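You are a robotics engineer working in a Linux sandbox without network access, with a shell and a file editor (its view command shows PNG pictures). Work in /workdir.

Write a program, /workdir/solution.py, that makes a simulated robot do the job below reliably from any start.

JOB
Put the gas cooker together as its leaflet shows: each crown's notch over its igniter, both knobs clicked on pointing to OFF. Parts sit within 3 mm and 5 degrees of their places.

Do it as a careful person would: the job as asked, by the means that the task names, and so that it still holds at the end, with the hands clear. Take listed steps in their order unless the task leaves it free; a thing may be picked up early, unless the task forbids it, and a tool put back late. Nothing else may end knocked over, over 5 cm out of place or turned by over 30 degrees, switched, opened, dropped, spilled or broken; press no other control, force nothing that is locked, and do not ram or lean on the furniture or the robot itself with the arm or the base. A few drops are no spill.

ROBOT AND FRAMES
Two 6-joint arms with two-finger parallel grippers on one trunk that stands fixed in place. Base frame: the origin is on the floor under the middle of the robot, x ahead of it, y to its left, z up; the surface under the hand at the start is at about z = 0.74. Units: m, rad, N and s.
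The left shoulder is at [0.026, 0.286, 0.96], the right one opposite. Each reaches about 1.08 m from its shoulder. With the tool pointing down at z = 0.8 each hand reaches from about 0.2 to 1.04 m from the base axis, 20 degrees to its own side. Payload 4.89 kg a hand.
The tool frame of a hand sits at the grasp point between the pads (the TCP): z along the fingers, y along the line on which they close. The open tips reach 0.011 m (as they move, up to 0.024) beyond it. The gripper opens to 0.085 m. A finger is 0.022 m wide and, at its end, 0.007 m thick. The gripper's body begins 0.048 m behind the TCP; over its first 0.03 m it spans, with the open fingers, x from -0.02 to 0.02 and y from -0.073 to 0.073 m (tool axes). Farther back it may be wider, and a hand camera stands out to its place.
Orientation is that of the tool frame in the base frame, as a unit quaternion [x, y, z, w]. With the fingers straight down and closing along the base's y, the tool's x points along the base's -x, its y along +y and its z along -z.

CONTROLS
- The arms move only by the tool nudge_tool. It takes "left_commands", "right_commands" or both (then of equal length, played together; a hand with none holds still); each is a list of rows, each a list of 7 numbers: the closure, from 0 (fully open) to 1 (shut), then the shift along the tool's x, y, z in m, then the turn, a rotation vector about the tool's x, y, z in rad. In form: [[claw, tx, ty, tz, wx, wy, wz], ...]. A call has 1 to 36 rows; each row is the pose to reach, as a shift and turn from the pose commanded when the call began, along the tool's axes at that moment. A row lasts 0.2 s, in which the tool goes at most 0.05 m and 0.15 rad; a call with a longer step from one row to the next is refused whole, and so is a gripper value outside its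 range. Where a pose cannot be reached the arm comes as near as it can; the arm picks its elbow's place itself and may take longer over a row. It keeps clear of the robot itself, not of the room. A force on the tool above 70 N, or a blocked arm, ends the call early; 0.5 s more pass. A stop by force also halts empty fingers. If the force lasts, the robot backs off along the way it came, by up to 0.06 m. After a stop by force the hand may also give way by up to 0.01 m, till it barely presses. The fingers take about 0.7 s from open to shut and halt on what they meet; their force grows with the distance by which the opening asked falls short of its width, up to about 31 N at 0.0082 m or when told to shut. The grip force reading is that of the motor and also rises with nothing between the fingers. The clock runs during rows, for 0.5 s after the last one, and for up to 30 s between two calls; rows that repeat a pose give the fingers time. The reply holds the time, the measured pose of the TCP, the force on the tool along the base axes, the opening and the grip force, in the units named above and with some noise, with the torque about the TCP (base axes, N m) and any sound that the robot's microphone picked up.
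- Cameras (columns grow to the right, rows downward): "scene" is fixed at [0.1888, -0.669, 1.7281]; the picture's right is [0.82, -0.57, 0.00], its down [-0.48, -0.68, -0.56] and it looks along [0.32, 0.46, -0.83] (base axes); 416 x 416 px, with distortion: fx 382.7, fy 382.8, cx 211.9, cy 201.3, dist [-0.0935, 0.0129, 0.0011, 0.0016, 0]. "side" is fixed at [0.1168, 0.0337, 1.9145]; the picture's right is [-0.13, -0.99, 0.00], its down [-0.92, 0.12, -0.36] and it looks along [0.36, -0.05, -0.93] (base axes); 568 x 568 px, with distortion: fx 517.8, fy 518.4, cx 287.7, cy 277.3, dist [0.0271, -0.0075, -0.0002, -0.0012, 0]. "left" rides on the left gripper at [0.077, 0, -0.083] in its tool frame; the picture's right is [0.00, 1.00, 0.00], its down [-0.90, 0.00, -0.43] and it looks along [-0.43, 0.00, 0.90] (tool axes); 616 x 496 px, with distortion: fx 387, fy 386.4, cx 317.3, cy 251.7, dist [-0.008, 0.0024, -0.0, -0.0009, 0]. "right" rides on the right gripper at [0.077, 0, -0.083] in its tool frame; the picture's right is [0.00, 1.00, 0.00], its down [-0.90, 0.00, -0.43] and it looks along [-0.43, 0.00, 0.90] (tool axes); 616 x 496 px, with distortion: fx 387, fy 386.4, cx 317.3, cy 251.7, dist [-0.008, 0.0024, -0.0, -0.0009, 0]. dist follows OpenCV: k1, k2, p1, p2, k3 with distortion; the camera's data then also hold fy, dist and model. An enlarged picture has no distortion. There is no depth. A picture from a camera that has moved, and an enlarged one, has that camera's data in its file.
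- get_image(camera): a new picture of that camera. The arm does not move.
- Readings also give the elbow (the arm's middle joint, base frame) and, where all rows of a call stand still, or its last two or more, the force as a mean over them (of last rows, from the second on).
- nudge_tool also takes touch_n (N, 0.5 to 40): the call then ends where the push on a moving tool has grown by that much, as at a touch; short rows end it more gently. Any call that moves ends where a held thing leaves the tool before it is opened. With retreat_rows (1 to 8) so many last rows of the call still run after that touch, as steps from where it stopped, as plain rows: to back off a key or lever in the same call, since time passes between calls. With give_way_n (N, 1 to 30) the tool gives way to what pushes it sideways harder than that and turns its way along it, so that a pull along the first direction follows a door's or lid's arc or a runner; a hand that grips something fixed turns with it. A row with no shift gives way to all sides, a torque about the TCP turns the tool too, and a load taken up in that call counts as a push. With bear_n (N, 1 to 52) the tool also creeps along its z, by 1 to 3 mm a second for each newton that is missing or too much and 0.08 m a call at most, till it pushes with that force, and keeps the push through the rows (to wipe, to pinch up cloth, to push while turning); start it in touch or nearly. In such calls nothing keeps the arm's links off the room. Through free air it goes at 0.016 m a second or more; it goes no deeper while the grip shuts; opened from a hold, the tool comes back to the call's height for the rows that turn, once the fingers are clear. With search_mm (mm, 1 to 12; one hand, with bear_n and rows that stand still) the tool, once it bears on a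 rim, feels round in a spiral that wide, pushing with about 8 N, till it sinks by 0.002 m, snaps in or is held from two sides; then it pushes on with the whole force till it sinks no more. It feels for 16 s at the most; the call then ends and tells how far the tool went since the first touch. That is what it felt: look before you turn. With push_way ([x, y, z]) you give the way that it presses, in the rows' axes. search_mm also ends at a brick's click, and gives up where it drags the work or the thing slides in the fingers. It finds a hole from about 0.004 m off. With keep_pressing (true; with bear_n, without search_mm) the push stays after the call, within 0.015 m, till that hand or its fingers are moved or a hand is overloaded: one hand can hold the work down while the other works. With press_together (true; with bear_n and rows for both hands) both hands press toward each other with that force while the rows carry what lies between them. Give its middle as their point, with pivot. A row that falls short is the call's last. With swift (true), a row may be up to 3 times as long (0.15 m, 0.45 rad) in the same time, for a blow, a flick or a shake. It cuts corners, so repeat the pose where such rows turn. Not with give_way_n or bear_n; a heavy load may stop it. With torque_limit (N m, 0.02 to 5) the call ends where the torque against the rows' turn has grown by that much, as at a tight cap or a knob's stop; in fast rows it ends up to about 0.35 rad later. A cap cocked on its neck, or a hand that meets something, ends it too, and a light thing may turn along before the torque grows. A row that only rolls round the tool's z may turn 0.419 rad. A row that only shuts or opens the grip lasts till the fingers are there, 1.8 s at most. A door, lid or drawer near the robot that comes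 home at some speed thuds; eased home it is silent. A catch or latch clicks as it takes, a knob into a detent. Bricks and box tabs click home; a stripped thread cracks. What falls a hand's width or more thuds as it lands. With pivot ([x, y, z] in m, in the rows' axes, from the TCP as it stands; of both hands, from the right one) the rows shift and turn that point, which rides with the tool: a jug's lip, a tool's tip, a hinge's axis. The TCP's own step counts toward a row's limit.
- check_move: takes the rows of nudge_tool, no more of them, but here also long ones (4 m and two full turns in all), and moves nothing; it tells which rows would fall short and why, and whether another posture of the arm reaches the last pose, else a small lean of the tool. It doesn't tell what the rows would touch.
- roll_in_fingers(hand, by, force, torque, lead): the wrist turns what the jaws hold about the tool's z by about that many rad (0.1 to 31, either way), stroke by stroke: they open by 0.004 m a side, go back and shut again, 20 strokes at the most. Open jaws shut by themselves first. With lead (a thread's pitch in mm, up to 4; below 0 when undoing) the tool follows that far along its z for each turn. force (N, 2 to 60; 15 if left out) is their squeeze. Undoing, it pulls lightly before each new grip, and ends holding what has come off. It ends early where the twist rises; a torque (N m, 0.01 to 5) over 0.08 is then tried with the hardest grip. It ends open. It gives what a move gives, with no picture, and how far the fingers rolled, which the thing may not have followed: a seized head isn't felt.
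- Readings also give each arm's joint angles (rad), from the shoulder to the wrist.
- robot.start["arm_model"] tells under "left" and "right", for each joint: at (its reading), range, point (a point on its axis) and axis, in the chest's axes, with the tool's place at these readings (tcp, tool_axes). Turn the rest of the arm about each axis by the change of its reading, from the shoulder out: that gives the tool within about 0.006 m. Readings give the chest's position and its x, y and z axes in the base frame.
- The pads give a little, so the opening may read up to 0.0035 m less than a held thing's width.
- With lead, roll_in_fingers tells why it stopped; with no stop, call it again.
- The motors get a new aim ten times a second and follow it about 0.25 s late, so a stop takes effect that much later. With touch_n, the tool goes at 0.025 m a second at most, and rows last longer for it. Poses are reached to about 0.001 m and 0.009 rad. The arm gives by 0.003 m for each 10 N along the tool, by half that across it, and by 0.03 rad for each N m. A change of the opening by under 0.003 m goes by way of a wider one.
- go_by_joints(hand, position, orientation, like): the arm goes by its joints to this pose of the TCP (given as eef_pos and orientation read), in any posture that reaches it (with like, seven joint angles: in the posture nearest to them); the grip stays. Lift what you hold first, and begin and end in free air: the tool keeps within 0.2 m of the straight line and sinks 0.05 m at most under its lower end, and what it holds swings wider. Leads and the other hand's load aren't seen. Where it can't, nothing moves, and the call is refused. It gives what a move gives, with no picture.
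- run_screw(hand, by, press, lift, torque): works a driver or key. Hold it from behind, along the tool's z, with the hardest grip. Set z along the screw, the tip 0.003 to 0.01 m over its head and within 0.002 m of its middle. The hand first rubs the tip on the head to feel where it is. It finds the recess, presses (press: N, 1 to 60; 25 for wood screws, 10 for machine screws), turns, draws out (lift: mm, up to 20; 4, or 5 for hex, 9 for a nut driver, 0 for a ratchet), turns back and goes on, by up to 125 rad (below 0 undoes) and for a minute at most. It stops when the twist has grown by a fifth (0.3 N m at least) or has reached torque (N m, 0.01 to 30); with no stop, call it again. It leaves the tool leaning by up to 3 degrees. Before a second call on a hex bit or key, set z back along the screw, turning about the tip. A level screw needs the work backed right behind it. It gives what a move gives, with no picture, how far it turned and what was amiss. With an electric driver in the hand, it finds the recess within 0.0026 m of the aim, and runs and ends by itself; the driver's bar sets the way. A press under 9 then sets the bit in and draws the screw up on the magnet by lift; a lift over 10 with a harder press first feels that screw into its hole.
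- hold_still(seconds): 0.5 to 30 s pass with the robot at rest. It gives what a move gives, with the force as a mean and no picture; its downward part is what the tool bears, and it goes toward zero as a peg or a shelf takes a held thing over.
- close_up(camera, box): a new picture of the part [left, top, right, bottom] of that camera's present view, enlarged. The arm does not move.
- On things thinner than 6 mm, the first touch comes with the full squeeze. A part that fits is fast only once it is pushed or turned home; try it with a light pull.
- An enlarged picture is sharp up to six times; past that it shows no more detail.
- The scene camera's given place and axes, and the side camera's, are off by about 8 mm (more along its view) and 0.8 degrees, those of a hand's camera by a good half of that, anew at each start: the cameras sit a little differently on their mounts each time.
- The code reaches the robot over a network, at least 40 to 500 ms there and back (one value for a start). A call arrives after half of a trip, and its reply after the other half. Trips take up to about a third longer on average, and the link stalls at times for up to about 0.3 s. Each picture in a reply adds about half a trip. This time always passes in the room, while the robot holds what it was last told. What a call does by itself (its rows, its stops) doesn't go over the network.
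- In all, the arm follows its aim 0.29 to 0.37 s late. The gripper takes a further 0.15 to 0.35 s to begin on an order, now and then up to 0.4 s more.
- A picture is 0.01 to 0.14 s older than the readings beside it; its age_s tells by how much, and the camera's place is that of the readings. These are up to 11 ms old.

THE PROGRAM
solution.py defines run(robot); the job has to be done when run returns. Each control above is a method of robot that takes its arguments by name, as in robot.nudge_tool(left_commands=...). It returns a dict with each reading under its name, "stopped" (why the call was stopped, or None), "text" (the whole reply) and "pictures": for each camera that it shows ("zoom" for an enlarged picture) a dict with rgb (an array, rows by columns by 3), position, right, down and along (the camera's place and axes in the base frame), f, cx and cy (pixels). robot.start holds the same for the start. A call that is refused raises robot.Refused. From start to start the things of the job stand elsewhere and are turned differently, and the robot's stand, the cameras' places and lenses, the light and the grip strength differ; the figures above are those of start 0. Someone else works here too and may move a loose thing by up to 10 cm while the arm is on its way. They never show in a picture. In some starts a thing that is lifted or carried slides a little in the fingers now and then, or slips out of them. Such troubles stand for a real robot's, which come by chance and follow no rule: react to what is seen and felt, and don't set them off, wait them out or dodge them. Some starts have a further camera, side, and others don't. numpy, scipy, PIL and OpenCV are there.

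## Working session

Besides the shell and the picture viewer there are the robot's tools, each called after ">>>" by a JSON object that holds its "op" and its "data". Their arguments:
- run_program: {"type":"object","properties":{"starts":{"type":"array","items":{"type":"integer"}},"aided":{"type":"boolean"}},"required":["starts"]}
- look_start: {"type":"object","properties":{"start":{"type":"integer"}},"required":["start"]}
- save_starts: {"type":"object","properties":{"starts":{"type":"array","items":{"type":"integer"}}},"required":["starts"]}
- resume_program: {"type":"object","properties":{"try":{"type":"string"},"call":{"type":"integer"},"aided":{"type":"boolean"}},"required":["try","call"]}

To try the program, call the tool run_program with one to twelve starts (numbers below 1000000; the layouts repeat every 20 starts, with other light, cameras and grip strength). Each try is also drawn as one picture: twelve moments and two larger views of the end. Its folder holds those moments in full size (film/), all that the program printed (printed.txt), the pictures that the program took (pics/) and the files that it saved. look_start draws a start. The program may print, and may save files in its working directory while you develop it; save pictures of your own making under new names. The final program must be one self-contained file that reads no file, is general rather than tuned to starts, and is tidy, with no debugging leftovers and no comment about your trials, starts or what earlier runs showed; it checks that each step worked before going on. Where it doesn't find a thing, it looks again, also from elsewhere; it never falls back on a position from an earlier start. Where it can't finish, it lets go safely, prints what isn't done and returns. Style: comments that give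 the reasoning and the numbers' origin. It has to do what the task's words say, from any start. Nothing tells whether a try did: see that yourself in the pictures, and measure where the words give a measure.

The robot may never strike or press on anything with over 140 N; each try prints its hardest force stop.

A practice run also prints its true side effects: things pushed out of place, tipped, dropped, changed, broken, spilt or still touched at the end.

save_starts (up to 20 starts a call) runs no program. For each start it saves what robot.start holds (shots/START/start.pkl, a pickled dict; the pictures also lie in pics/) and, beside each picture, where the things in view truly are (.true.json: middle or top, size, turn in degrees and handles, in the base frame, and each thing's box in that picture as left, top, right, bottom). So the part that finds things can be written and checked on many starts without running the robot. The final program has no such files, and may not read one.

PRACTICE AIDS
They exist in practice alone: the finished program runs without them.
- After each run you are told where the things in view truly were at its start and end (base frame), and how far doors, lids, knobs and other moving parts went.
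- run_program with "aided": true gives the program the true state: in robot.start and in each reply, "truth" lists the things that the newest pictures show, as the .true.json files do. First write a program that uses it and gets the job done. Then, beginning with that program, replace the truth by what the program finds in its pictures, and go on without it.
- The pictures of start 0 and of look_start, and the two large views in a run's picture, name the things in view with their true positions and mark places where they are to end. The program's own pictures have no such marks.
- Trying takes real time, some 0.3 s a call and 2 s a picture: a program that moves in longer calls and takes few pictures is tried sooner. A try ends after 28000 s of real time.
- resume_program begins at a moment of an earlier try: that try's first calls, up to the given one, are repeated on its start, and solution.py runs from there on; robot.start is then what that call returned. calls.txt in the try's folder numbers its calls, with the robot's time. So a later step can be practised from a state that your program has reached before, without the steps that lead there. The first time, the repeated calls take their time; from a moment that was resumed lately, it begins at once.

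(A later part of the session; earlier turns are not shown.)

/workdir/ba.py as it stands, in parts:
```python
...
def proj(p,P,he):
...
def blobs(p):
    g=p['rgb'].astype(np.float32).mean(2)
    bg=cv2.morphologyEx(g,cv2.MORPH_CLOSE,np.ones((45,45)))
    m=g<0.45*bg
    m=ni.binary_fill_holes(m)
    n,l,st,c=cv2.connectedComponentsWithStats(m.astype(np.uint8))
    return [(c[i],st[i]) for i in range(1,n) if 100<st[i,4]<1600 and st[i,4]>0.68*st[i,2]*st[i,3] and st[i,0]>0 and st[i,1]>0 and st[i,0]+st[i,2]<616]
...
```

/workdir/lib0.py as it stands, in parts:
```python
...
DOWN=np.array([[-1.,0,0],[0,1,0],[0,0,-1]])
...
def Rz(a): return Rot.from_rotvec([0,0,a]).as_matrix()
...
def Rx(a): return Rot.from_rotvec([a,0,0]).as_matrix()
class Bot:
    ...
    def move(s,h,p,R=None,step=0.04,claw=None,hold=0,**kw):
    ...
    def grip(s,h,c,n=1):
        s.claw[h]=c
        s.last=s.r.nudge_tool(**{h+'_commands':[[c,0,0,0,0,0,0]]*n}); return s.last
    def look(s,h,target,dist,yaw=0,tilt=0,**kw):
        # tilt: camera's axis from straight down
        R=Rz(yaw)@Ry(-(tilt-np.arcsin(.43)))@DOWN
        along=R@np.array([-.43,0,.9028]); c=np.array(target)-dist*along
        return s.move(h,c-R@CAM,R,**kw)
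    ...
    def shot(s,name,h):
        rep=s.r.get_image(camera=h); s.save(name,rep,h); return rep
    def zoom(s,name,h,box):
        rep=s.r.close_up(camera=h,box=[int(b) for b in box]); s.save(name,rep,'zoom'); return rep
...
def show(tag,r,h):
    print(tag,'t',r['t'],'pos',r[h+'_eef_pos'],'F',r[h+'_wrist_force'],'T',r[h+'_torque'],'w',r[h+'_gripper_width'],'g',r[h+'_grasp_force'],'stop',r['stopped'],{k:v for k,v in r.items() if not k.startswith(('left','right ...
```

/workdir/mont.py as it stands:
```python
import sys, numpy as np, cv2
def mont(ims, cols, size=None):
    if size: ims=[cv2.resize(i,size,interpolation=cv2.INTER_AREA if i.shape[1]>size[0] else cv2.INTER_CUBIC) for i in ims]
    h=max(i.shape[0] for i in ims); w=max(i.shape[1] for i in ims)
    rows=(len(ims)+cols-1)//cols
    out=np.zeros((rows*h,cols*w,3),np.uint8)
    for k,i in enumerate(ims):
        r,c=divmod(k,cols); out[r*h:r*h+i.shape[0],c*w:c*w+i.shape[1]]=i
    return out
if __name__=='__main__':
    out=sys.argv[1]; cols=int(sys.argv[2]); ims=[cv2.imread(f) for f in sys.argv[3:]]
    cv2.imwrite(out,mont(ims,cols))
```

View /workdir/v/p1.png

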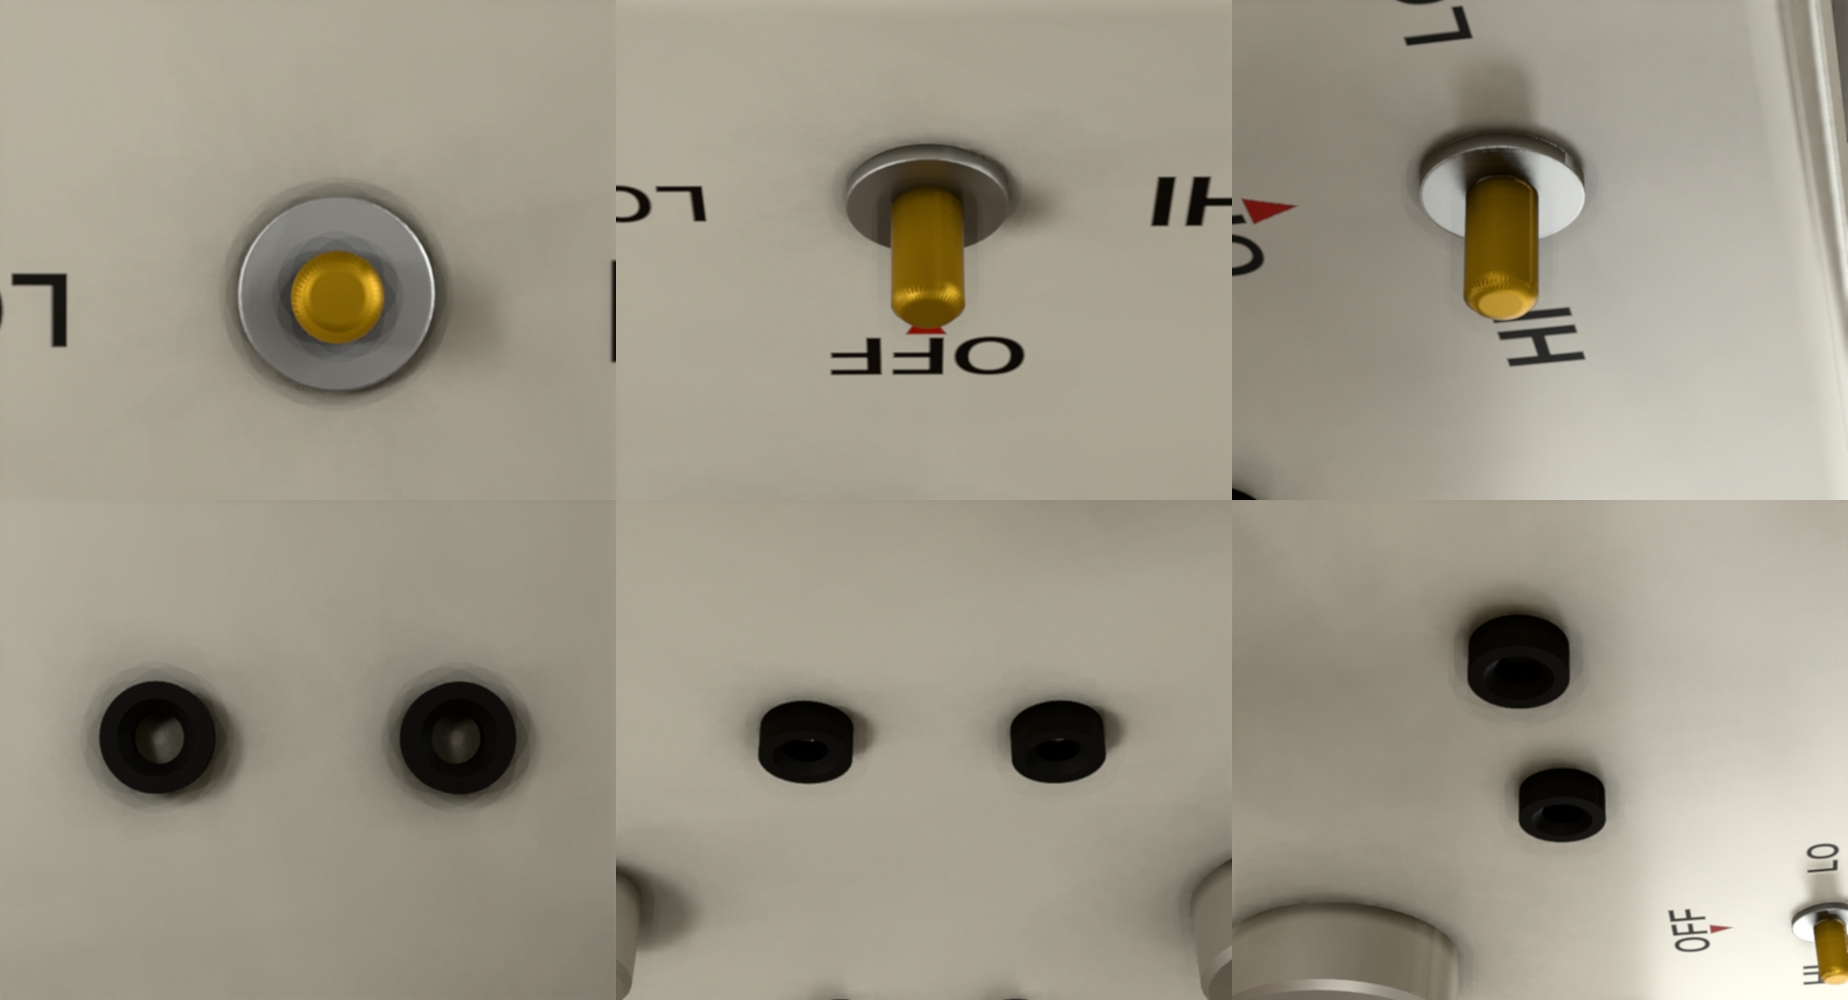

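```bash
cd /workdir; cat > ba2.py <<'E'
from ba import *
np.set_printoptions(precision=5,suppress=True,linewidth=150)
S0=np.array([[x,-0.07+y,0.804] for x in (0.46,0.597) for y in(-0.161,-0.025,0.025,0.161)])
for hi,h in enumerate(('right','left')):
    obs=[]
    for k in range(10):
        p=pickle.load(open(f'runs/004_start0/cal_{h}{k}.pkl','rb'))
        uv=proj(p,S0,np.zeros(6)); B=blobs(p)
        for j in range(8):
            d=[np.linalg.norm(b[0]-uv[j]) for b in B]
            if min(d)<18: obs.append((hi,p,j,B[int(np.argmin(d))][0],k))
    for mode in (0,1):
        def res(x):
            S=x[9:].reshape(8,3)
            out=[]
            for hi,p,j,uv,k in obs:
                q=dict(p)
                if mode: q['f']=p['f']*(1+x[6]); q['fy']=p['fy']*(1+x[6]); q['cx']+=x[7]*100;q['cy']+=x[8]*100
                out.append(proj(q,S[j],x[:6])[0]-uv)
            return np.concatenate(out+[x[6:9]*1e-3])
        r=least_squares(res,np.r_[np.zeros(9),S0.ravel()],loss='soft_l1',f_scale=.3)
        print(h,mode,r.x[:9]);print(r.x[9:].reshape(8,3).T);e=res(r.x)[:-3].reshape(-1,2);print(np.median(abs(e)),e.std())
        for k in range(10):
            ee=np.array([e[i] for i,o in enumerate(obs) if o[4]==k]); print('  ',k,len(ee),ee.mean(0).round(2),ee.std(0).round(2),end='')
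        print()
p=pickle.load(open(f'runs/004_start0/cal_left4.pkl','rb')); print({k:v for k,v in p.items() if k!='rgb'})
E
python3 ba2.py
```

```text
right 0 [-0.001    0.00061 -0.00625 -0.00805  0.00336  0.00947 -0.      -0.       0.     ]
[[ 0.45913  0.46017  0.46052  0.46147  0.5952   0.59619  0.59667  0.59751]
 [-0.22967 -0.09383 -0.04596  0.0895  -0.23075 -0.09479 -0.04677  0.08878]
 [ 0.80484  0.8047   0.80479  0.80547  0.80472  0.80487  0.80465  0.8049 ]]
0.12500692987391915 0.22484981633910825
   0 6 [-0.05 -0.01] [0.19 0.1 ]   1 6 [-0.3  -0.22] [0.24 0.1 ]   2 6 [ 0.4  -0.16] [0.34 0.24]   3 8 [-0.06  0.16] [0.11 0.17]   4 6 [-0.27  0.05] [0.09 0.06]   5 6 [0.09 0.03] [0.14 0.06]   6 6 [ 0.26 -0.05] [0.17 0.08]   7 6 [-0.01  0.12] [0.18 0.06]   8 7 [0.12 0.05] [0.07 0.09]   9 6 [-0.06 -0.06] [0.15 0.11]
right 1 [-0.00131  0.00051 -0.00672 -0.00829  0.00157  0.01205  0.00399 -0.01089  0.00025]
[[ 0.45878  0.46016  0.46063  0.46197  0.59449  0.59584  0.59646  0.59759]
 [-0.22929 -0.0937  -0.04594  0.08926 -0.23069 -0.09499 -0.04708  0.08832]
 [ 0.80473  0.8047   0.8048   0.80549  0.80465  0.80489  0.80466  0.80462]]
0.11524030876829983 0.21083564758045564
   0 6 [-0.05 -0.02] [0.26 0.09]   1 6 [-0.32 -0.22] [0.19 0.09]   2 6 [ 0.36 -0.14] [0.29 0.25]   3 8 [-0.02  0.19] [0.07 0.17]   4 6 [-0.2   0.09] [0.09 0.09]   5 6 [0.07 0.01] [0.1  0.07]   6 6 [ 0.23 -0.07] [0.11 0.09]   7 6 [-0.03  0.1 ] [0.12 0.07]   8 7 [0.04 0.02] [0.09 0.1 ]   9 6 [-0.04 -0.03] [0.19 0.1 ]
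left 0 [ 0.00377  0.00095 -0.00279 -0.00095  0.01058 -0.00117  0.      -0.       0.     ]
[[ 0.46116  0.4618   0.46207  0.46274  0.5971   0.59826  0.59858  0.59945]
 [-0.22802 -0.09194 -0.04389  0.09235 -0.22849 -0.09255 -0.04429  0.09255]
 [ 0.80487  0.80522  0.80534  0.80545  0.80547  0.8048   0.80465  0.8043 ]]
0.15483115511463552 0.247197702872291
   0 6 [-0.16  0.12] [0.12 0.11]   1 6 [ 0.31 -0.16] [0.2  0.09]   2 6 [0.49 0.19] [0.22 0.15]   3 8 [ 0.13 -0.18] [0.15 0.11]   4 6 [-0.16  0.06] [0.13 0.12]   5 8 [-0.19  0.28] [0.11 0.15]   6 6 [ 0.05 -0.24] [0.06 0.17]   7 6 [-0.19  0.06] [0.25 0.09]   8 7 [-0.02 -0.03] [0.08 0.14]   9 4 [-0.04 -0.13] [0.3  0.17]
left 1 [ 0.00361  0.00084 -0.00264  0.00289  0.00826 -0.00105 -0.00943 -0.01222 -0.01687]
[[ 0.46079  0.46145  0.46173  0.46242  0.59805  0.59904  0.59932  0.60001]
 [-0.22951 -0.09212 -0.04365  0.09372 -0.23002 -0.09275 -0.04409  0.09371]
 [ 0.805    0.80536  0.80547  0.80559  0.80547  0.80508  0.805    0.80491]]
0.14710568757151066 0.23666525599277197
   0 6 [-0.15  0.08] [0.18 0.08]   1 6 [ 0.29 -0.17] [0.16 0.12]   2 6 [0.48 0.19] [0.19 0.16]   3 8 [ 0.1  -0.19] [0.13 0.18]   4 6 [-0.16  0.07] [0.11 0.1 ]   5 8 [-0.22  0.25] [0.13 0.14]   6 6 [ 0.07 -0.16] [0.1  0.09]   7 6 [-0.16  0.05] [0.26 0.07]   8 7 [-0.08 -0.06] [0.08 0.13]   9 4 [-0.02 -0.09] [0.28 0.11]
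{'position': array([ 0.5176, -0.1178,  1.0961]), 'right': array([-0.9405, -0.3395, -0.0043]), 'down': array([-0.3352,  0.9264,  0.1713]), 'along': array([-0.0541,  0.1625, -0.9852]), 'f': 387.0, 'cx': 317.3, 'cy': 251.7, 'fy': 386.4, 'dist': array([-0.008 ,  0.0024, -0.    , -0.0009,  0.    ]), 'model': 'radial', 'age_s': 0.112, 'truth': None, 'rd': {'stopped': None, 'text': 'taken', 'taken': ''}}
```

```bash
cd /workdir; cat > ex3.py <<'E'
def tip(w): return 0.011+np.sqrt(0.0575**2-(0.037-(0.085-w)/2)**2)-0.044
def run(robot):
    b=Bot(robot)
    h='right'
    S=np.array([0.45,-0.10,1.0])
    # left camera looks level toward -y at the show point
    b.move('left',[0.45,0.25,1.1],DOWN)
    b.look('left',S-[0,0,0.02],0.2,np.radians(-90),np.radians(80),hold=2); show('left',b.last,'left')
    def trial(nm,tipp,R,w,wopen,box=110):
        p=np.array(tipp)-R[:,2]*tip(w)
        b.move(h,p+[0,0,0.10],R,claw=1-wopen/0.085)
        b.move(h,p-R[:,2]*0.03,R,hold=2)
        b.shot(nm+'_pre',h)
        r=b.move(h,p,R,touch_n=6,hold=1); show(nm+' down',r,h)
        r=b.grip(h,1); show(nm+' grip',r,h)
        r=b.move(h,p+[0,0,0.1],R,hold=3); show(nm+' lift',r,h)
        b.shot(nm+'_held',h)
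        print([t for t in b.r.get_image(camera=h)['truth'] if t['centre'][2]>0.82 and 'leaf' not in t['name']])
        b.move(h,[p[0],p[1],1.0],R)
        r=b.move(h,S+([0,-0.06,0] if nm in('grid','pan') else 0),R,hold=3); show(nm+' show',r,h)
        b.zoom(nm+'_side','left',[317-box,251-box,317+box,251+box])
        if nm in ('knob','crown','cap'):
            b.move(h,S,Rx(np.radians(50))@R,hold=2)
            b.zoom(nm+'_under','left',[317-box,251-box,317+box,251+box])
            b.move(h,S,R)
        b.move(h,[p[0],p[1],1.0],R)
        b.move(h,p+[0,0,0.01],R,hold=1)
        r=b.move(h,p-[0,0,0.003],R,touch_n=4); show(nm+' put',r,h)
        b.grip(h,1-wopen/0.085)
        b.move(h,p-R[:,2]*0.03,R)
        b.move(h,p+[0,0,0.2],R)
    trial('crown',[0.501,-0.349,0.7605],Rz(np.radians(40))@DOWN,0.057,0.075,80)
    trial('cap',[0.595,-0.349,0.755],Rz(np.radians(70))@DOWN,0.059,0.075,80)
    trial('knob',[0.677,0.039,0.7575],Rz(np.radians(-4))@DOWN,0.011,0.025,80)
    a=np.radians(21)
    trial('pan',[0.413,-0.48+0.0488,0.755],Rx(-a)@DOWN,0.003,0.014,130)
    u=np.array([np.cos(np.radians(-12)),np.sin(np.radians(-12)),0])
    trial('grid',np.array([0.645,-0.504,0.787])+0.060*u,Rz(np.radians(-12))@DOWN,0.005,0.025,170)
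E
cat lib0.py ex3.py > solution.py
```

```text
(no output)
```

>>> {"op": "run_program", "data": {"starts": [0], "aided": true}}

```text
start 0: the program ran to its end; ended at 146 s after 96 calls; force stops 0; side effects: none; picture: runs/005_start0/film.png
truly, at the start (base frame, m): cooker body middle [0.504, -0.07, 0.788], turned -90.0 degrees; large drip pan middle [0.413, -0.48, 0.756], turned -57.0 degrees; large burner crown middle [0.501, -0.349, 0.76], turned 137.0 degrees; large cooker ring cap middle [0.595, -0.349, 0.756], turned -21.0 degrees; square cooker grid middle [0.645, -0.504, 0.772], turned 78.0 degrees; small drip pan middle [0.382, 0.323, 0.756], turned -170.0 degrees; small burner crown middle [0.519, 0.18, 0.76], turned -26.0 degrees; small cooker ring cap middle [0.691, 0.207, 0.756], turned 80.0 degrees; square cooker grid middle [0.643, 0.394, 0.772], turned 156.0 degrees; gas knob middle [0.677, 0.039, 0.754], turned -94.0 degrees; gas knob middle [0.392, 0.201, 0.762], turned -20.0 degrees; parts board middle [0.528, 0.276, 0.744], turned -88.0 degrees; gas cooker leaflet middle [0.833, -0.062, 0.873], turned -87.0 degrees; parts board middle [0.503, -0.421, 0.744], turned -93.0 degrees
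truly, at the end (base frame, m): cooker body middle [0.504, -0.07, 0.788], turned -90.0 degrees; large drip pan middle [0.412, -0.489, 0.756], turned -57.0 degrees; large burner crown middle [0.501, -0.348, 0.76], turned 137.0 degrees; large cooker ring cap middle [0.596, -0.348, 0.756], turned -21.0 degrees; square cooker grid middle [0.646, -0.504, 0.772], turned 78.0 degrees; small drip pan middle [0.382, 0.323, 0.756], turned -170.0 degrees; small burner crown middle [0.519, 0.18, 0.76], turned -26.0 degrees; small cooker ring cap middle [0.691, 0.207, 0.756], turned 80.0 degrees; square cooker grid middle [0.643, 0.394, 0.772], turned 156.0 degrees; gas knob middle [0.676, 0.038, 0.754], turned -94.0 degrees; gas knob middle [0.392, 0.201, 0.762], turned -20.0 degrees; parts board middle [0.503, -0.421, 0.744], turned -93.0 degrees; parts board middle [0.528, 0.276, 0.744], turned -88.0 degrees; gas cooker leaflet middle [0.833, -0.062, 0.873], turned -87.0 degrees
0.3, -0.6] T [0.01, 0.01, 0.01] w 0.0099 g 30.7 stop stopped in row 1 (right hand): the force on the tool changed by as much as was asked; the commanded pose now lies on the row's line, as far along as the tool got {'stopped in row 1 (right hand)': "the force on the tool changed by as much as was asked; the commanded pose now lies on the row's line, as far along as the tool got"}
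pan down t 102.3 pos [0.4125, -0.4223, 0.7782] F [0.0, 0.5, -0.9] T [0.03, -0.03, 0.0] w 0.0139 g 0.0 stop None {}
pan grip t 103.7 pos [0.4126, -0.4224, 0.7781] F [-0.1, 0.3, -0.1] T [-0.04, -0.03, 0.02] w 0.0046 g 27.8 stop None {}
pan lift t 105.6 pos [0.4136, -0.4237, 0.8785] F [-1.0, -0.5, -1.0] T [0.02, -0.01, 0.0] w 0.0046 g 27.9 stop None {}
[{'name': 'large drip pan', 'centre': [0.413, -0.481, 0.855], 'size': [0.108, 0.108, 0.016], 'yaw': -57.0, 'tilt': 2, 'foot_top_z': [0.844, 0.865]}]
pan show t 110.7 pos [0.4498, -0.1606, 1.0002] F [0.6, 0.3, -0.4] T [0.0, 0.01, 0.02] w 0.0004 g 25.5 stop None {}
pan put t 116.5 pos [0.4129, -0.422, 0.7852] F [1.5, 0.1, 0.4] T [-0.01, 0.01, 0.03] w 0.0004 g 24.7 stop stopped in row 1 (right hand): the force on the tool changed by as much as was asked; the commanded pose now lies on the row's line, as far along as the tool got {'stopped in row 1 (right hand)': "the force on the tool changed by as much as was asked; the commanded pose now lies on the row's line, as far along as the tool got"}
grid down t 126.7 pos [0.7037, -0.5175, 0.8122] F [0.5, -0.7, 0.2] T [0.01, -0.01, 0.01] w 0.0248 g 0.1 stop None {}
grid grip t 128.0 pos [0.7038, -0.5174, 0.8123] F [0.0, 0.3, 0.6] T [0.01, -0.02, -0.07] w 0.0062 g 30.4 stop None {}
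grid lift t 130.2 pos [0.7039, -0.5163, 0.9114] F [-0.8, 0.1, -0.2] T [-0.02, -0.08, 0.01] w 0.0062 g 30.6 stop None {}
[{'name': 'square cooker grid', 'centre': [0.649, -0.505, 0.862], 'size': [0.143, 0.143, 0.056], 'yaw': 78.0, 'tilt': 6, 'foot_top_z': [0.826, 0.897]}]
grid show t 135.4 pos [0.4488, -0.1574, 0.9988] F [0.2, 0.0, -1.9] T [-0.02, -0.07, 0.0] w 0.0062 g 30.7 stop None {}
grid put t 142.3 pos [0.705, -0.5159, 0.8118] F [-0.6, -0.4, -0.3] T [0.02, -0.06, 0.04] w 0.0062 g 30.6 stop stopped in row 1 (right hand): the force on the tool changed by as much as was asked; the commanded pose now lies on the row's line, as far along as the tool got {'stopped in row 1 (right hand)': "the force on the tool changed by as much as was asked; the commanded pose now lies on the row's line, as far along as the tool got"}
```

```bash
cd /workdir; R=runs/005_start0; cut -c1-170 $R/printed.txt | head -24; python3 -c "
import cv2
from mont import mont
R='$R'
cv2.imwrite('v/p1.png',mont([cv2.imread(f'{R}/{n}_{k}.png')[::-1,::-1] for k in ('side','under') for n in ('crown','cap','knob')],3))
cv2.imwrite('v/p2.png',mont([cv2.imread(f'{R}/{n}_held.png') for n in ('crown','cap','knob','pan','grid')]+[cv2.imread(f'{R}/{n}_side.png')[::-1,::-1] for n in ('pan','grid')],4))
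"
```

```text
left t 5.7 pos [0.4498, -0.0145, 1.028] F [-0.3, 0.2, 0.0] T [-0.04, 0.01, 0.01] w 0.085 g 0.0 stop None {}
crown down t 11.6 pos [0.5014, -0.349, 0.7808] F [0.1, -0.6, -0.2] T [0.04, -0.04, 0.0] w 0.0751 g 0.1 stop None {}
crown grip t 14.0 pos [0.5015, -0.349, 0.781] F [0.9, -0.3, 0.0] T [-0.01, 0.0, -0.02] w 0.0577 g 30.7 stop None {}
crown lift t 15.9 pos [0.4993, -0.3493, 0.8801] F [0.0, 0.7, -0.9] T [-0.03, -0.01, -0.03] w 0.0577 g 31.1 stop None {}
[{'name': 'large burner crown', 'centre': [0.499, -0.349, 0.859], 'size': [0.057, 0.057, 0.024], 'yaw': 137.0, 'tilt': 0, 'foot_top_z': [0.847, 0.871]}]
crown show t 20.4 pos [0.4498, -0.1, 0.9984] F [-0.7, -0.3, -1.0] T [0.0, -0.01, 0.0] w 0.0577 g 30.4 stop None {}
crown put t 31.4 pos [0.5012, -0.3484, 0.7808] F [0.6, -0.2, 0.1] T [0.02, 0.03, -0.01] w 0.0577 g 30.4 stop stopped in row 1 (right hand): the force on the tool changed 
cap down t 41.1 pos [0.5944, -0.3489, 0.7741] F [-0.9, 1.2, 0.2] T [-0.04, 0.01, 0.0] w 0.0748 g 0.0 stop None {}
cap grip t 43.2 pos [0.5945, -0.3489, 0.7743] F [0.0, -0.5, -0.3] T [0.02, 0.0, -0.02] w 0.0591 g 31.0 stop None {}
cap lift t 45.2 pos [0.5949, -0.3496, 0.8739] F [0.7, 0.1, -1.2] T [-0.01, 0.02, -0.04] w 0.0591 g 30.2 stop None {}
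[{'name': 'large cooker ring cap', 'centre': [0.595, -0.349, 0.856], 'size': [0.059, 0.059, 0.016], 'yaw': -21.0, 'tilt': 1, 'foot_top_z': [0.847, 0.864]}]
cap show t 50.0 pos [0.4506, -0.0995, 0.9975] F [0.3, 0.1, -1.0] T [0.0, -0.01, -0.02] w 0.0591 g 30.4 stop None {}
cap put t 61.1 pos [0.5965, -0.3493, 0.7745] F [-0.7, -0.1, -0.7] T [0.0, 0.03, 0.02] w 0.0591 g 30.6 stop stopped in row 1 (right hand): the force on the tool changed by
knob down t 72.2 pos [0.6776, 0.0391, 0.7819] F [-0.1, -0.1, 1.2] T [0.0, 0.02, 0.01] w 0.0249 g 0.2 stop None {}
knob grip t 73.5 pos [0.6776, 0.0388, 0.7823] F [-0.8, 0.1, 1.5] T [0.02, -0.03, 0.02] w 0.0099 g 30.6 stop None {}
knob lift t 75.4 pos [0.677, 0.0414, 0.8816] F [-0.7, 0.2, 0.3] T [0.02, 0.02, 0.0] w 0.0099 g 30.5 stop None {}
[{'name': 'gas knob', 'centre': [0.676, 0.041, 0.853], 'size': [0.036, 0.036, 0.028], 'yaw': -94.0, 'tilt': 1, 'foot_top_z': [0.839, 0.867]}]
knob show t 79.9 pos [0.4485, -0.1004, 0.9996] F [-0.4, -0.7, 0.7] T [0.01, 0.0, 0.01] w 0.0099 g 31.1 stop None {}
knob put t 90.6 pos [0.6767, 0.0383, 0.7879] F [0.0, -0.3, -0.6] T [0.01, 0.01, 0.01] w 0.0099 g 30.7 stop stopped in row 1 (right hand): the force on the tool changed by
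pan down t 102.3 pos [0.4125, -0.4223, 0.7782] F [0.0, 0.5, -0.9] T [0.03, -0.03, 0.0] w 0.0139 g 0.0 stop None {}
pan grip t 103.7 pos [0.4126, -0.4224, 0.7781] F [-0.1, 0.3, -0.1] T [-0.04, -0.03, 0.02] w 0.0046 g 27.8 stop None {}
pan lift t 105.6 pos [0.4136, -0.4237, 0.8785] F [-1.0, -0.5, -1.0] T [0.02, -0.01, 0.0] w 0.0046 g 27.9 stop None {}
[{'name': 'large drip pan', 'centre': [0.413, -0.481, 0.855], 'size': [0.108, 0.108, 0.016], 'yaw': -57.0, 'tilt': 2, 'foot_top_z': [0.844, 0.865]}]
pan show t 110.7 pos [0.4498, -0.1606, 1.0002] F [0.6, 0.3, -0.4] T [0.0, 0.01, 0.02] w 0.0004 g 25.5 stop None {}
```

View /workdir/v/p1.png

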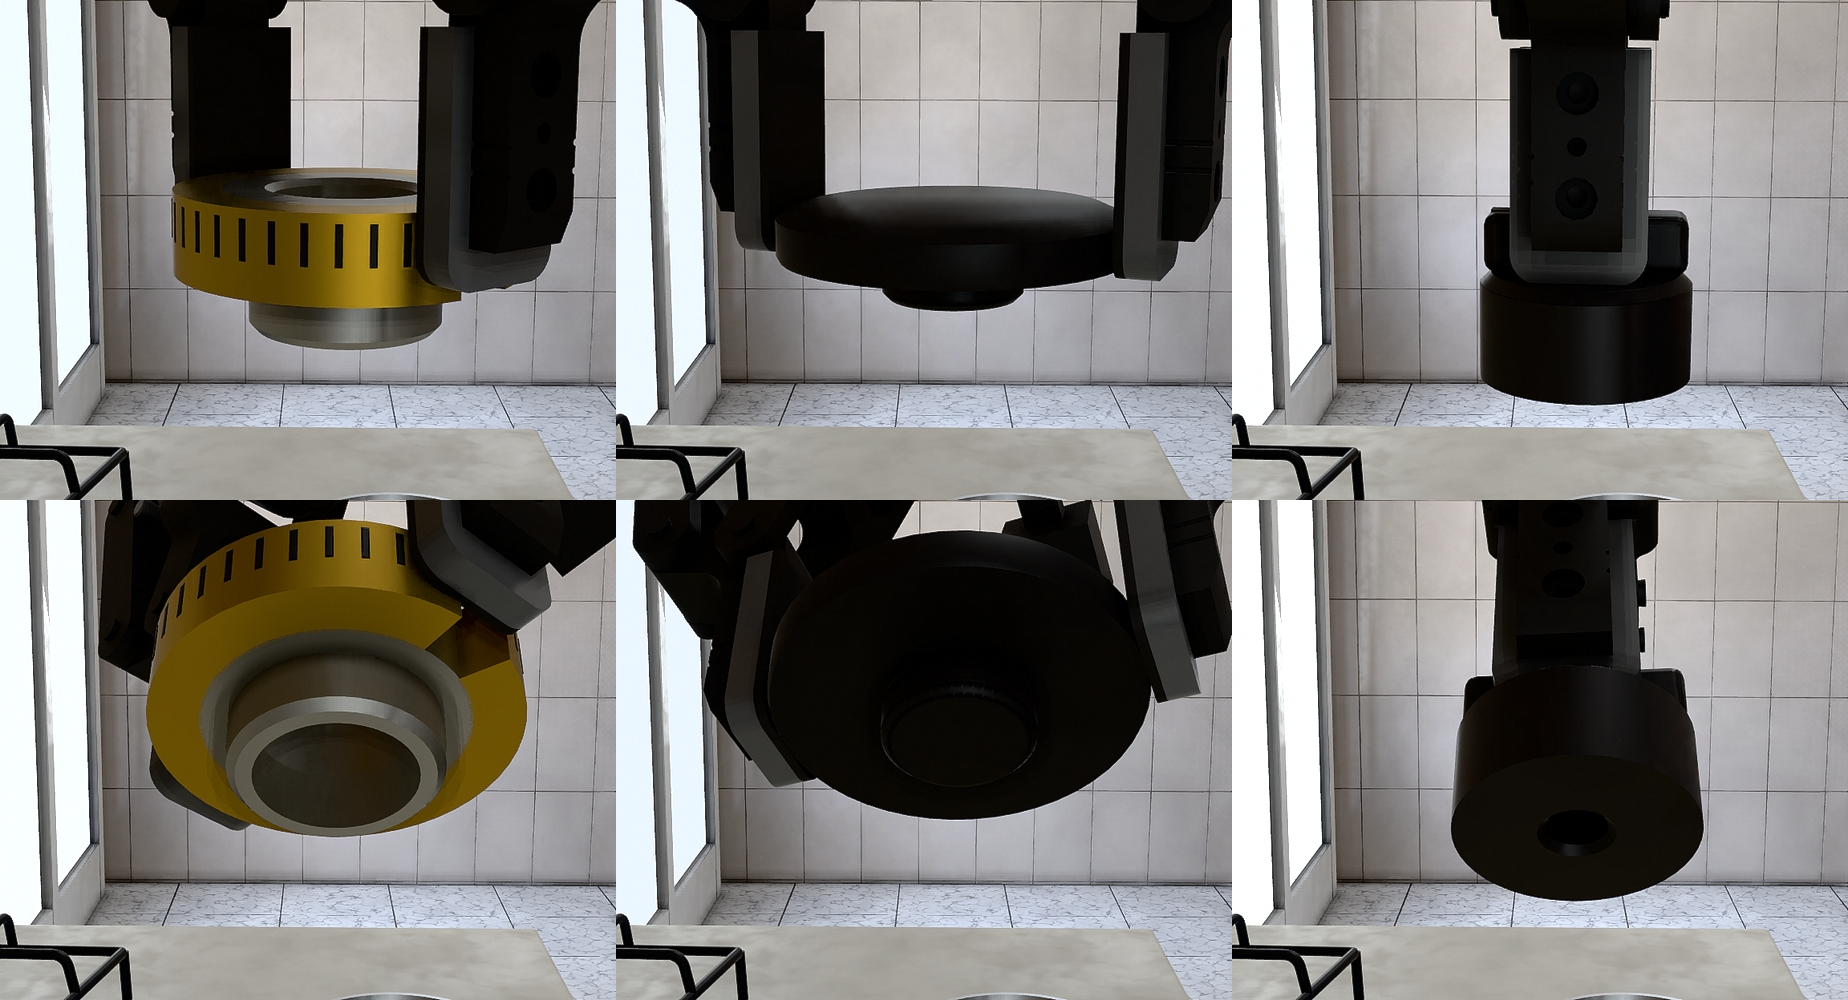

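View /workdir/v/p2.png

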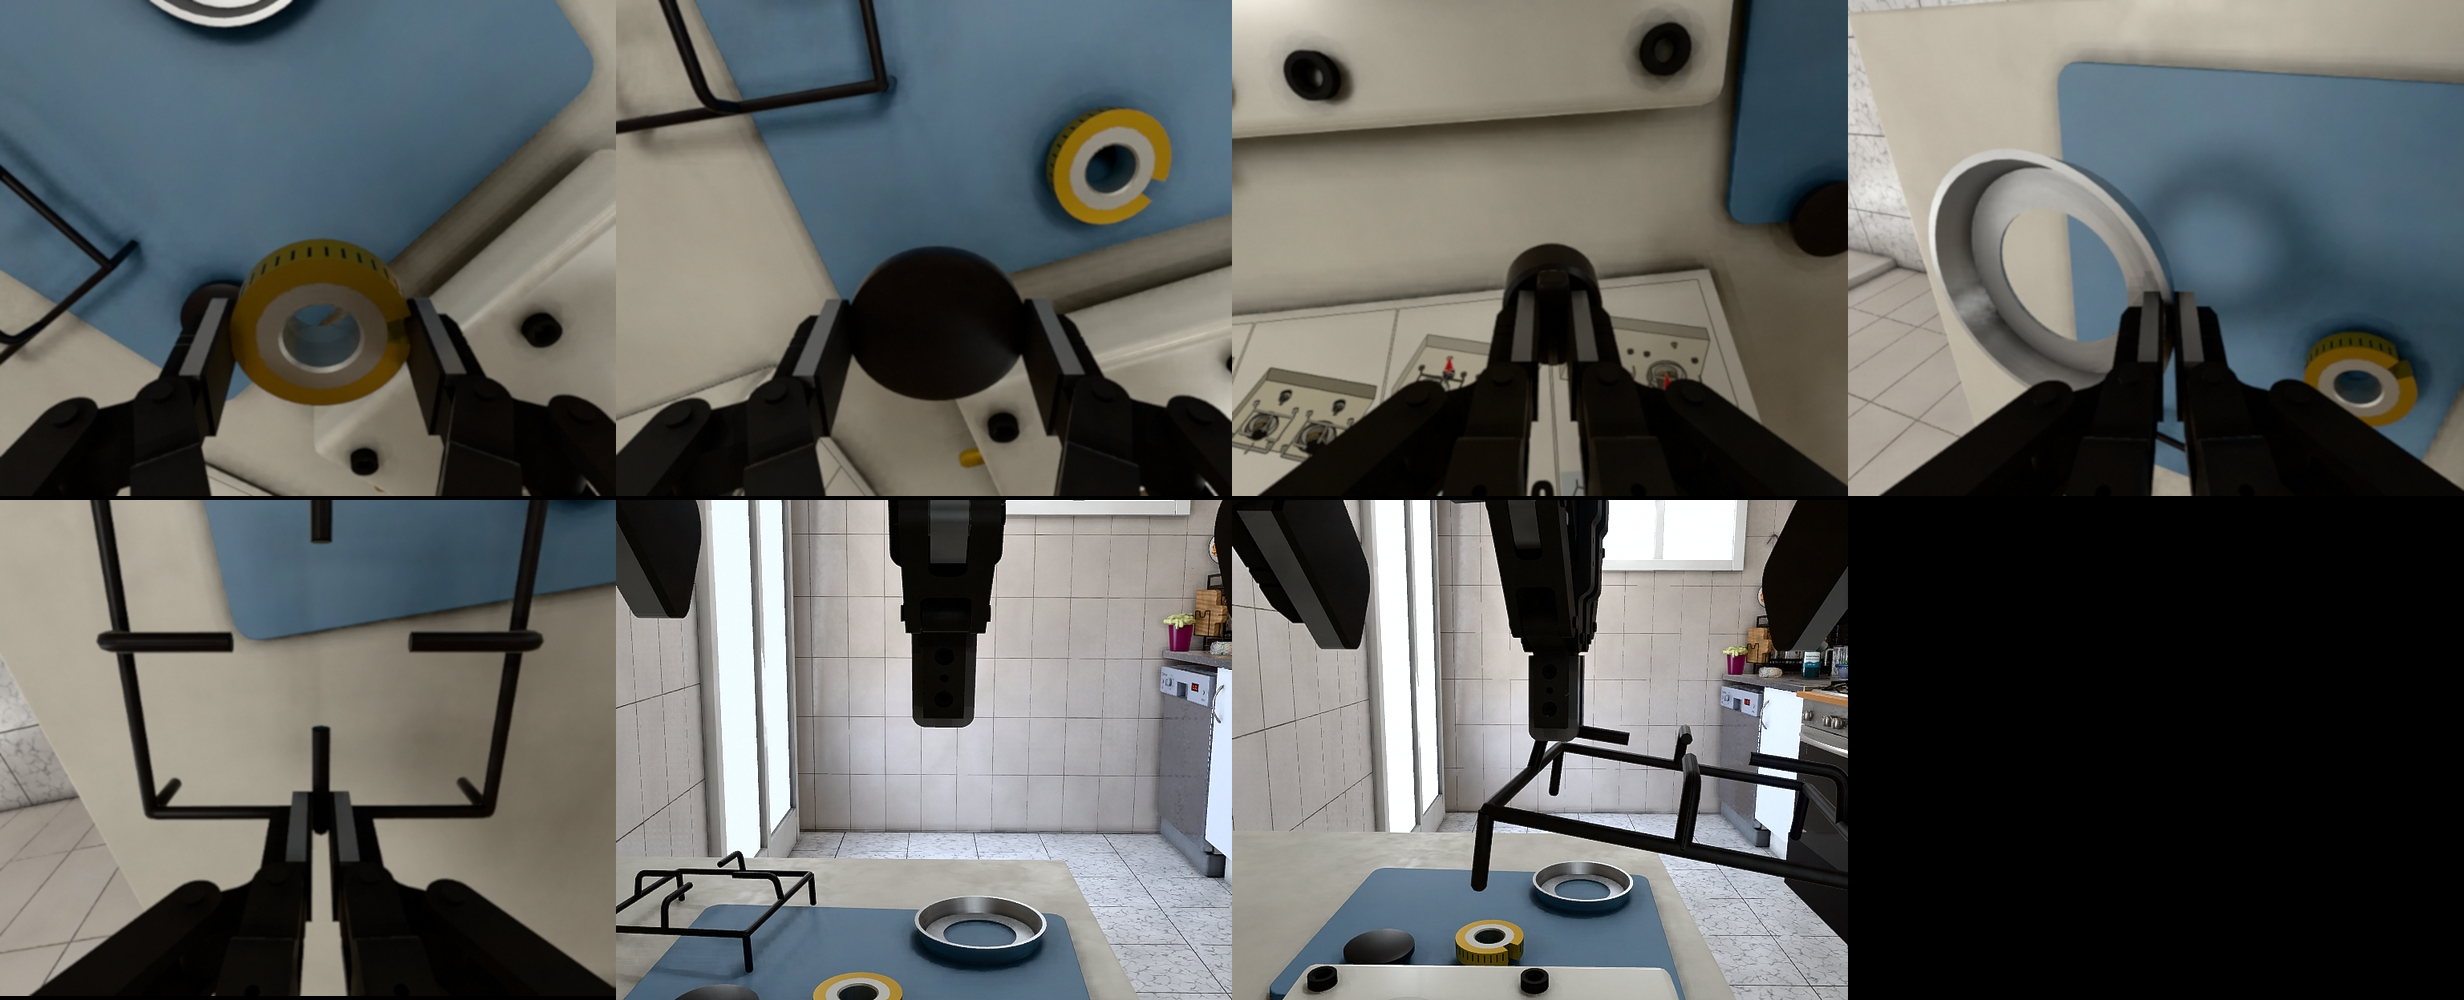

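```bash
cd /workdir; cat > ex4.py <<'E'
def tip(w): return 0.011+np.sqrt(0.0575**2-(0.037-(0.085-w)/2)**2)-0.044
def run(robot):
    b=Bot(robot)
    h='right'
    b.move('left',[0.45,0.4,1.1],DOWN)
    def get(nm,r=None):
        r=r or b.last
        c=[t for t in r['truth'] if nm in t['name'] and t['centre'][1]<-0.1]
        return c[0] if c else None
    def st(tag,nm):
        r=b.last;t=get(nm)
        print(' ',tag,r['t'],'w',r[h+'_gripper_width'],'rel',t and np.round(1000*(np.array(t['centre'])-r[h+'_eef_pos'])),t and (t['yaw'],t['tilt']),'Fz',r[h+'_wrist_force'][2],r[h+'_torque'],(r['stopped'] or '')[:150],[k+str(v) for k,v in r.items() if 'sound' in k or 'heard' in k])
    def trial(tag,nm,tipp,R,w,wopen):
        print(tag)
        p=np.array(tipp)-R[:,2]*tip(w)
        b.move(h,p+[0,0,0.10],R,claw=1-wopen/0.085)
        b.move(h,p-R[:,2]*0.035,R,hold=2)
        r=b.move(h,p,R,touch_n=6,hold=1); st('down',nm)
        r=b.grip(h,1); st('grip',nm)
        r=b.move(h,p+[0,0,0.05],R,step=0.02,hold=3); st('lift',nm)
        b.shot(tag+'_held',h)
        b.last=b.r.hold_still(seconds=5); st('hold',nm)
        b.move(h,p+[0,0,0.15],R); st('up',nm)
        b.move(h,p+[0,0.2,0.15],R); st('side',nm)
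        b.move(h,p+[0,0,0.15],R); st('back',nm)
        b.last=b.r.hold_still(seconds=5); st('hold',nm)
        b.move(h,p+[0,0,0.02],R,hold=1)
        r=b.move(h,p-[0,0,0.001],R,touch_n=5); st('put',nm)
        b.grip(h,1-wopen/0.085)
        b.move(h,p-R[:,2]*0.04,R)
        b.move(h,p+[0,0,0.2],R,hold=1)
        b.last=b.r.hold_still(seconds=.5)
    def grid():
        t=get('grid',b.r.get_image(camera='scene')); y=(t['yaw']+45)%90-45
        return np.array(t['centre']),np.radians(y)
    def U(a): return np.array([np.cos(a),np.sin(a),0])
    c,y=grid(); trial('gA','grid',c+0.041*U(y)+[0,0,0.012],Rz(y)@DOWN,0.006,0.025)
    c,y=grid(); trial('gB','grid',c+0.062*U(y)+[0,0,0.004],Rz(y+np.pi*0)@DOWN,0.006,0.025)
    c,y=grid(); trial('gC','grid',c+0.091*U(y+np.pi*.75)+[0,0,-0.009],Rz(y+np.pi/4)@DOWN,0.017,0.035)
    c,y=grid(); trial('gD','grid',c+0.0505*U(y+np.pi/2)+[0,0,0.017],Rz(y)@DOWN,0.041,0.055)
    for tag,deg,r,z in (('pA',21,0.0488,-0.001),('pB',21,0.048,-0.003)):
        t=get('large drip',b.r.get_image(camera='scene')); a=np.radians(deg)
        trial(tag,'large drip',np.array(t['centre'])+[0,r,z],Rx(-a)@DOWN,0.004,0.012)
E
cat lib0.py ex4.py > solution.py
```

```text
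(no output)
```

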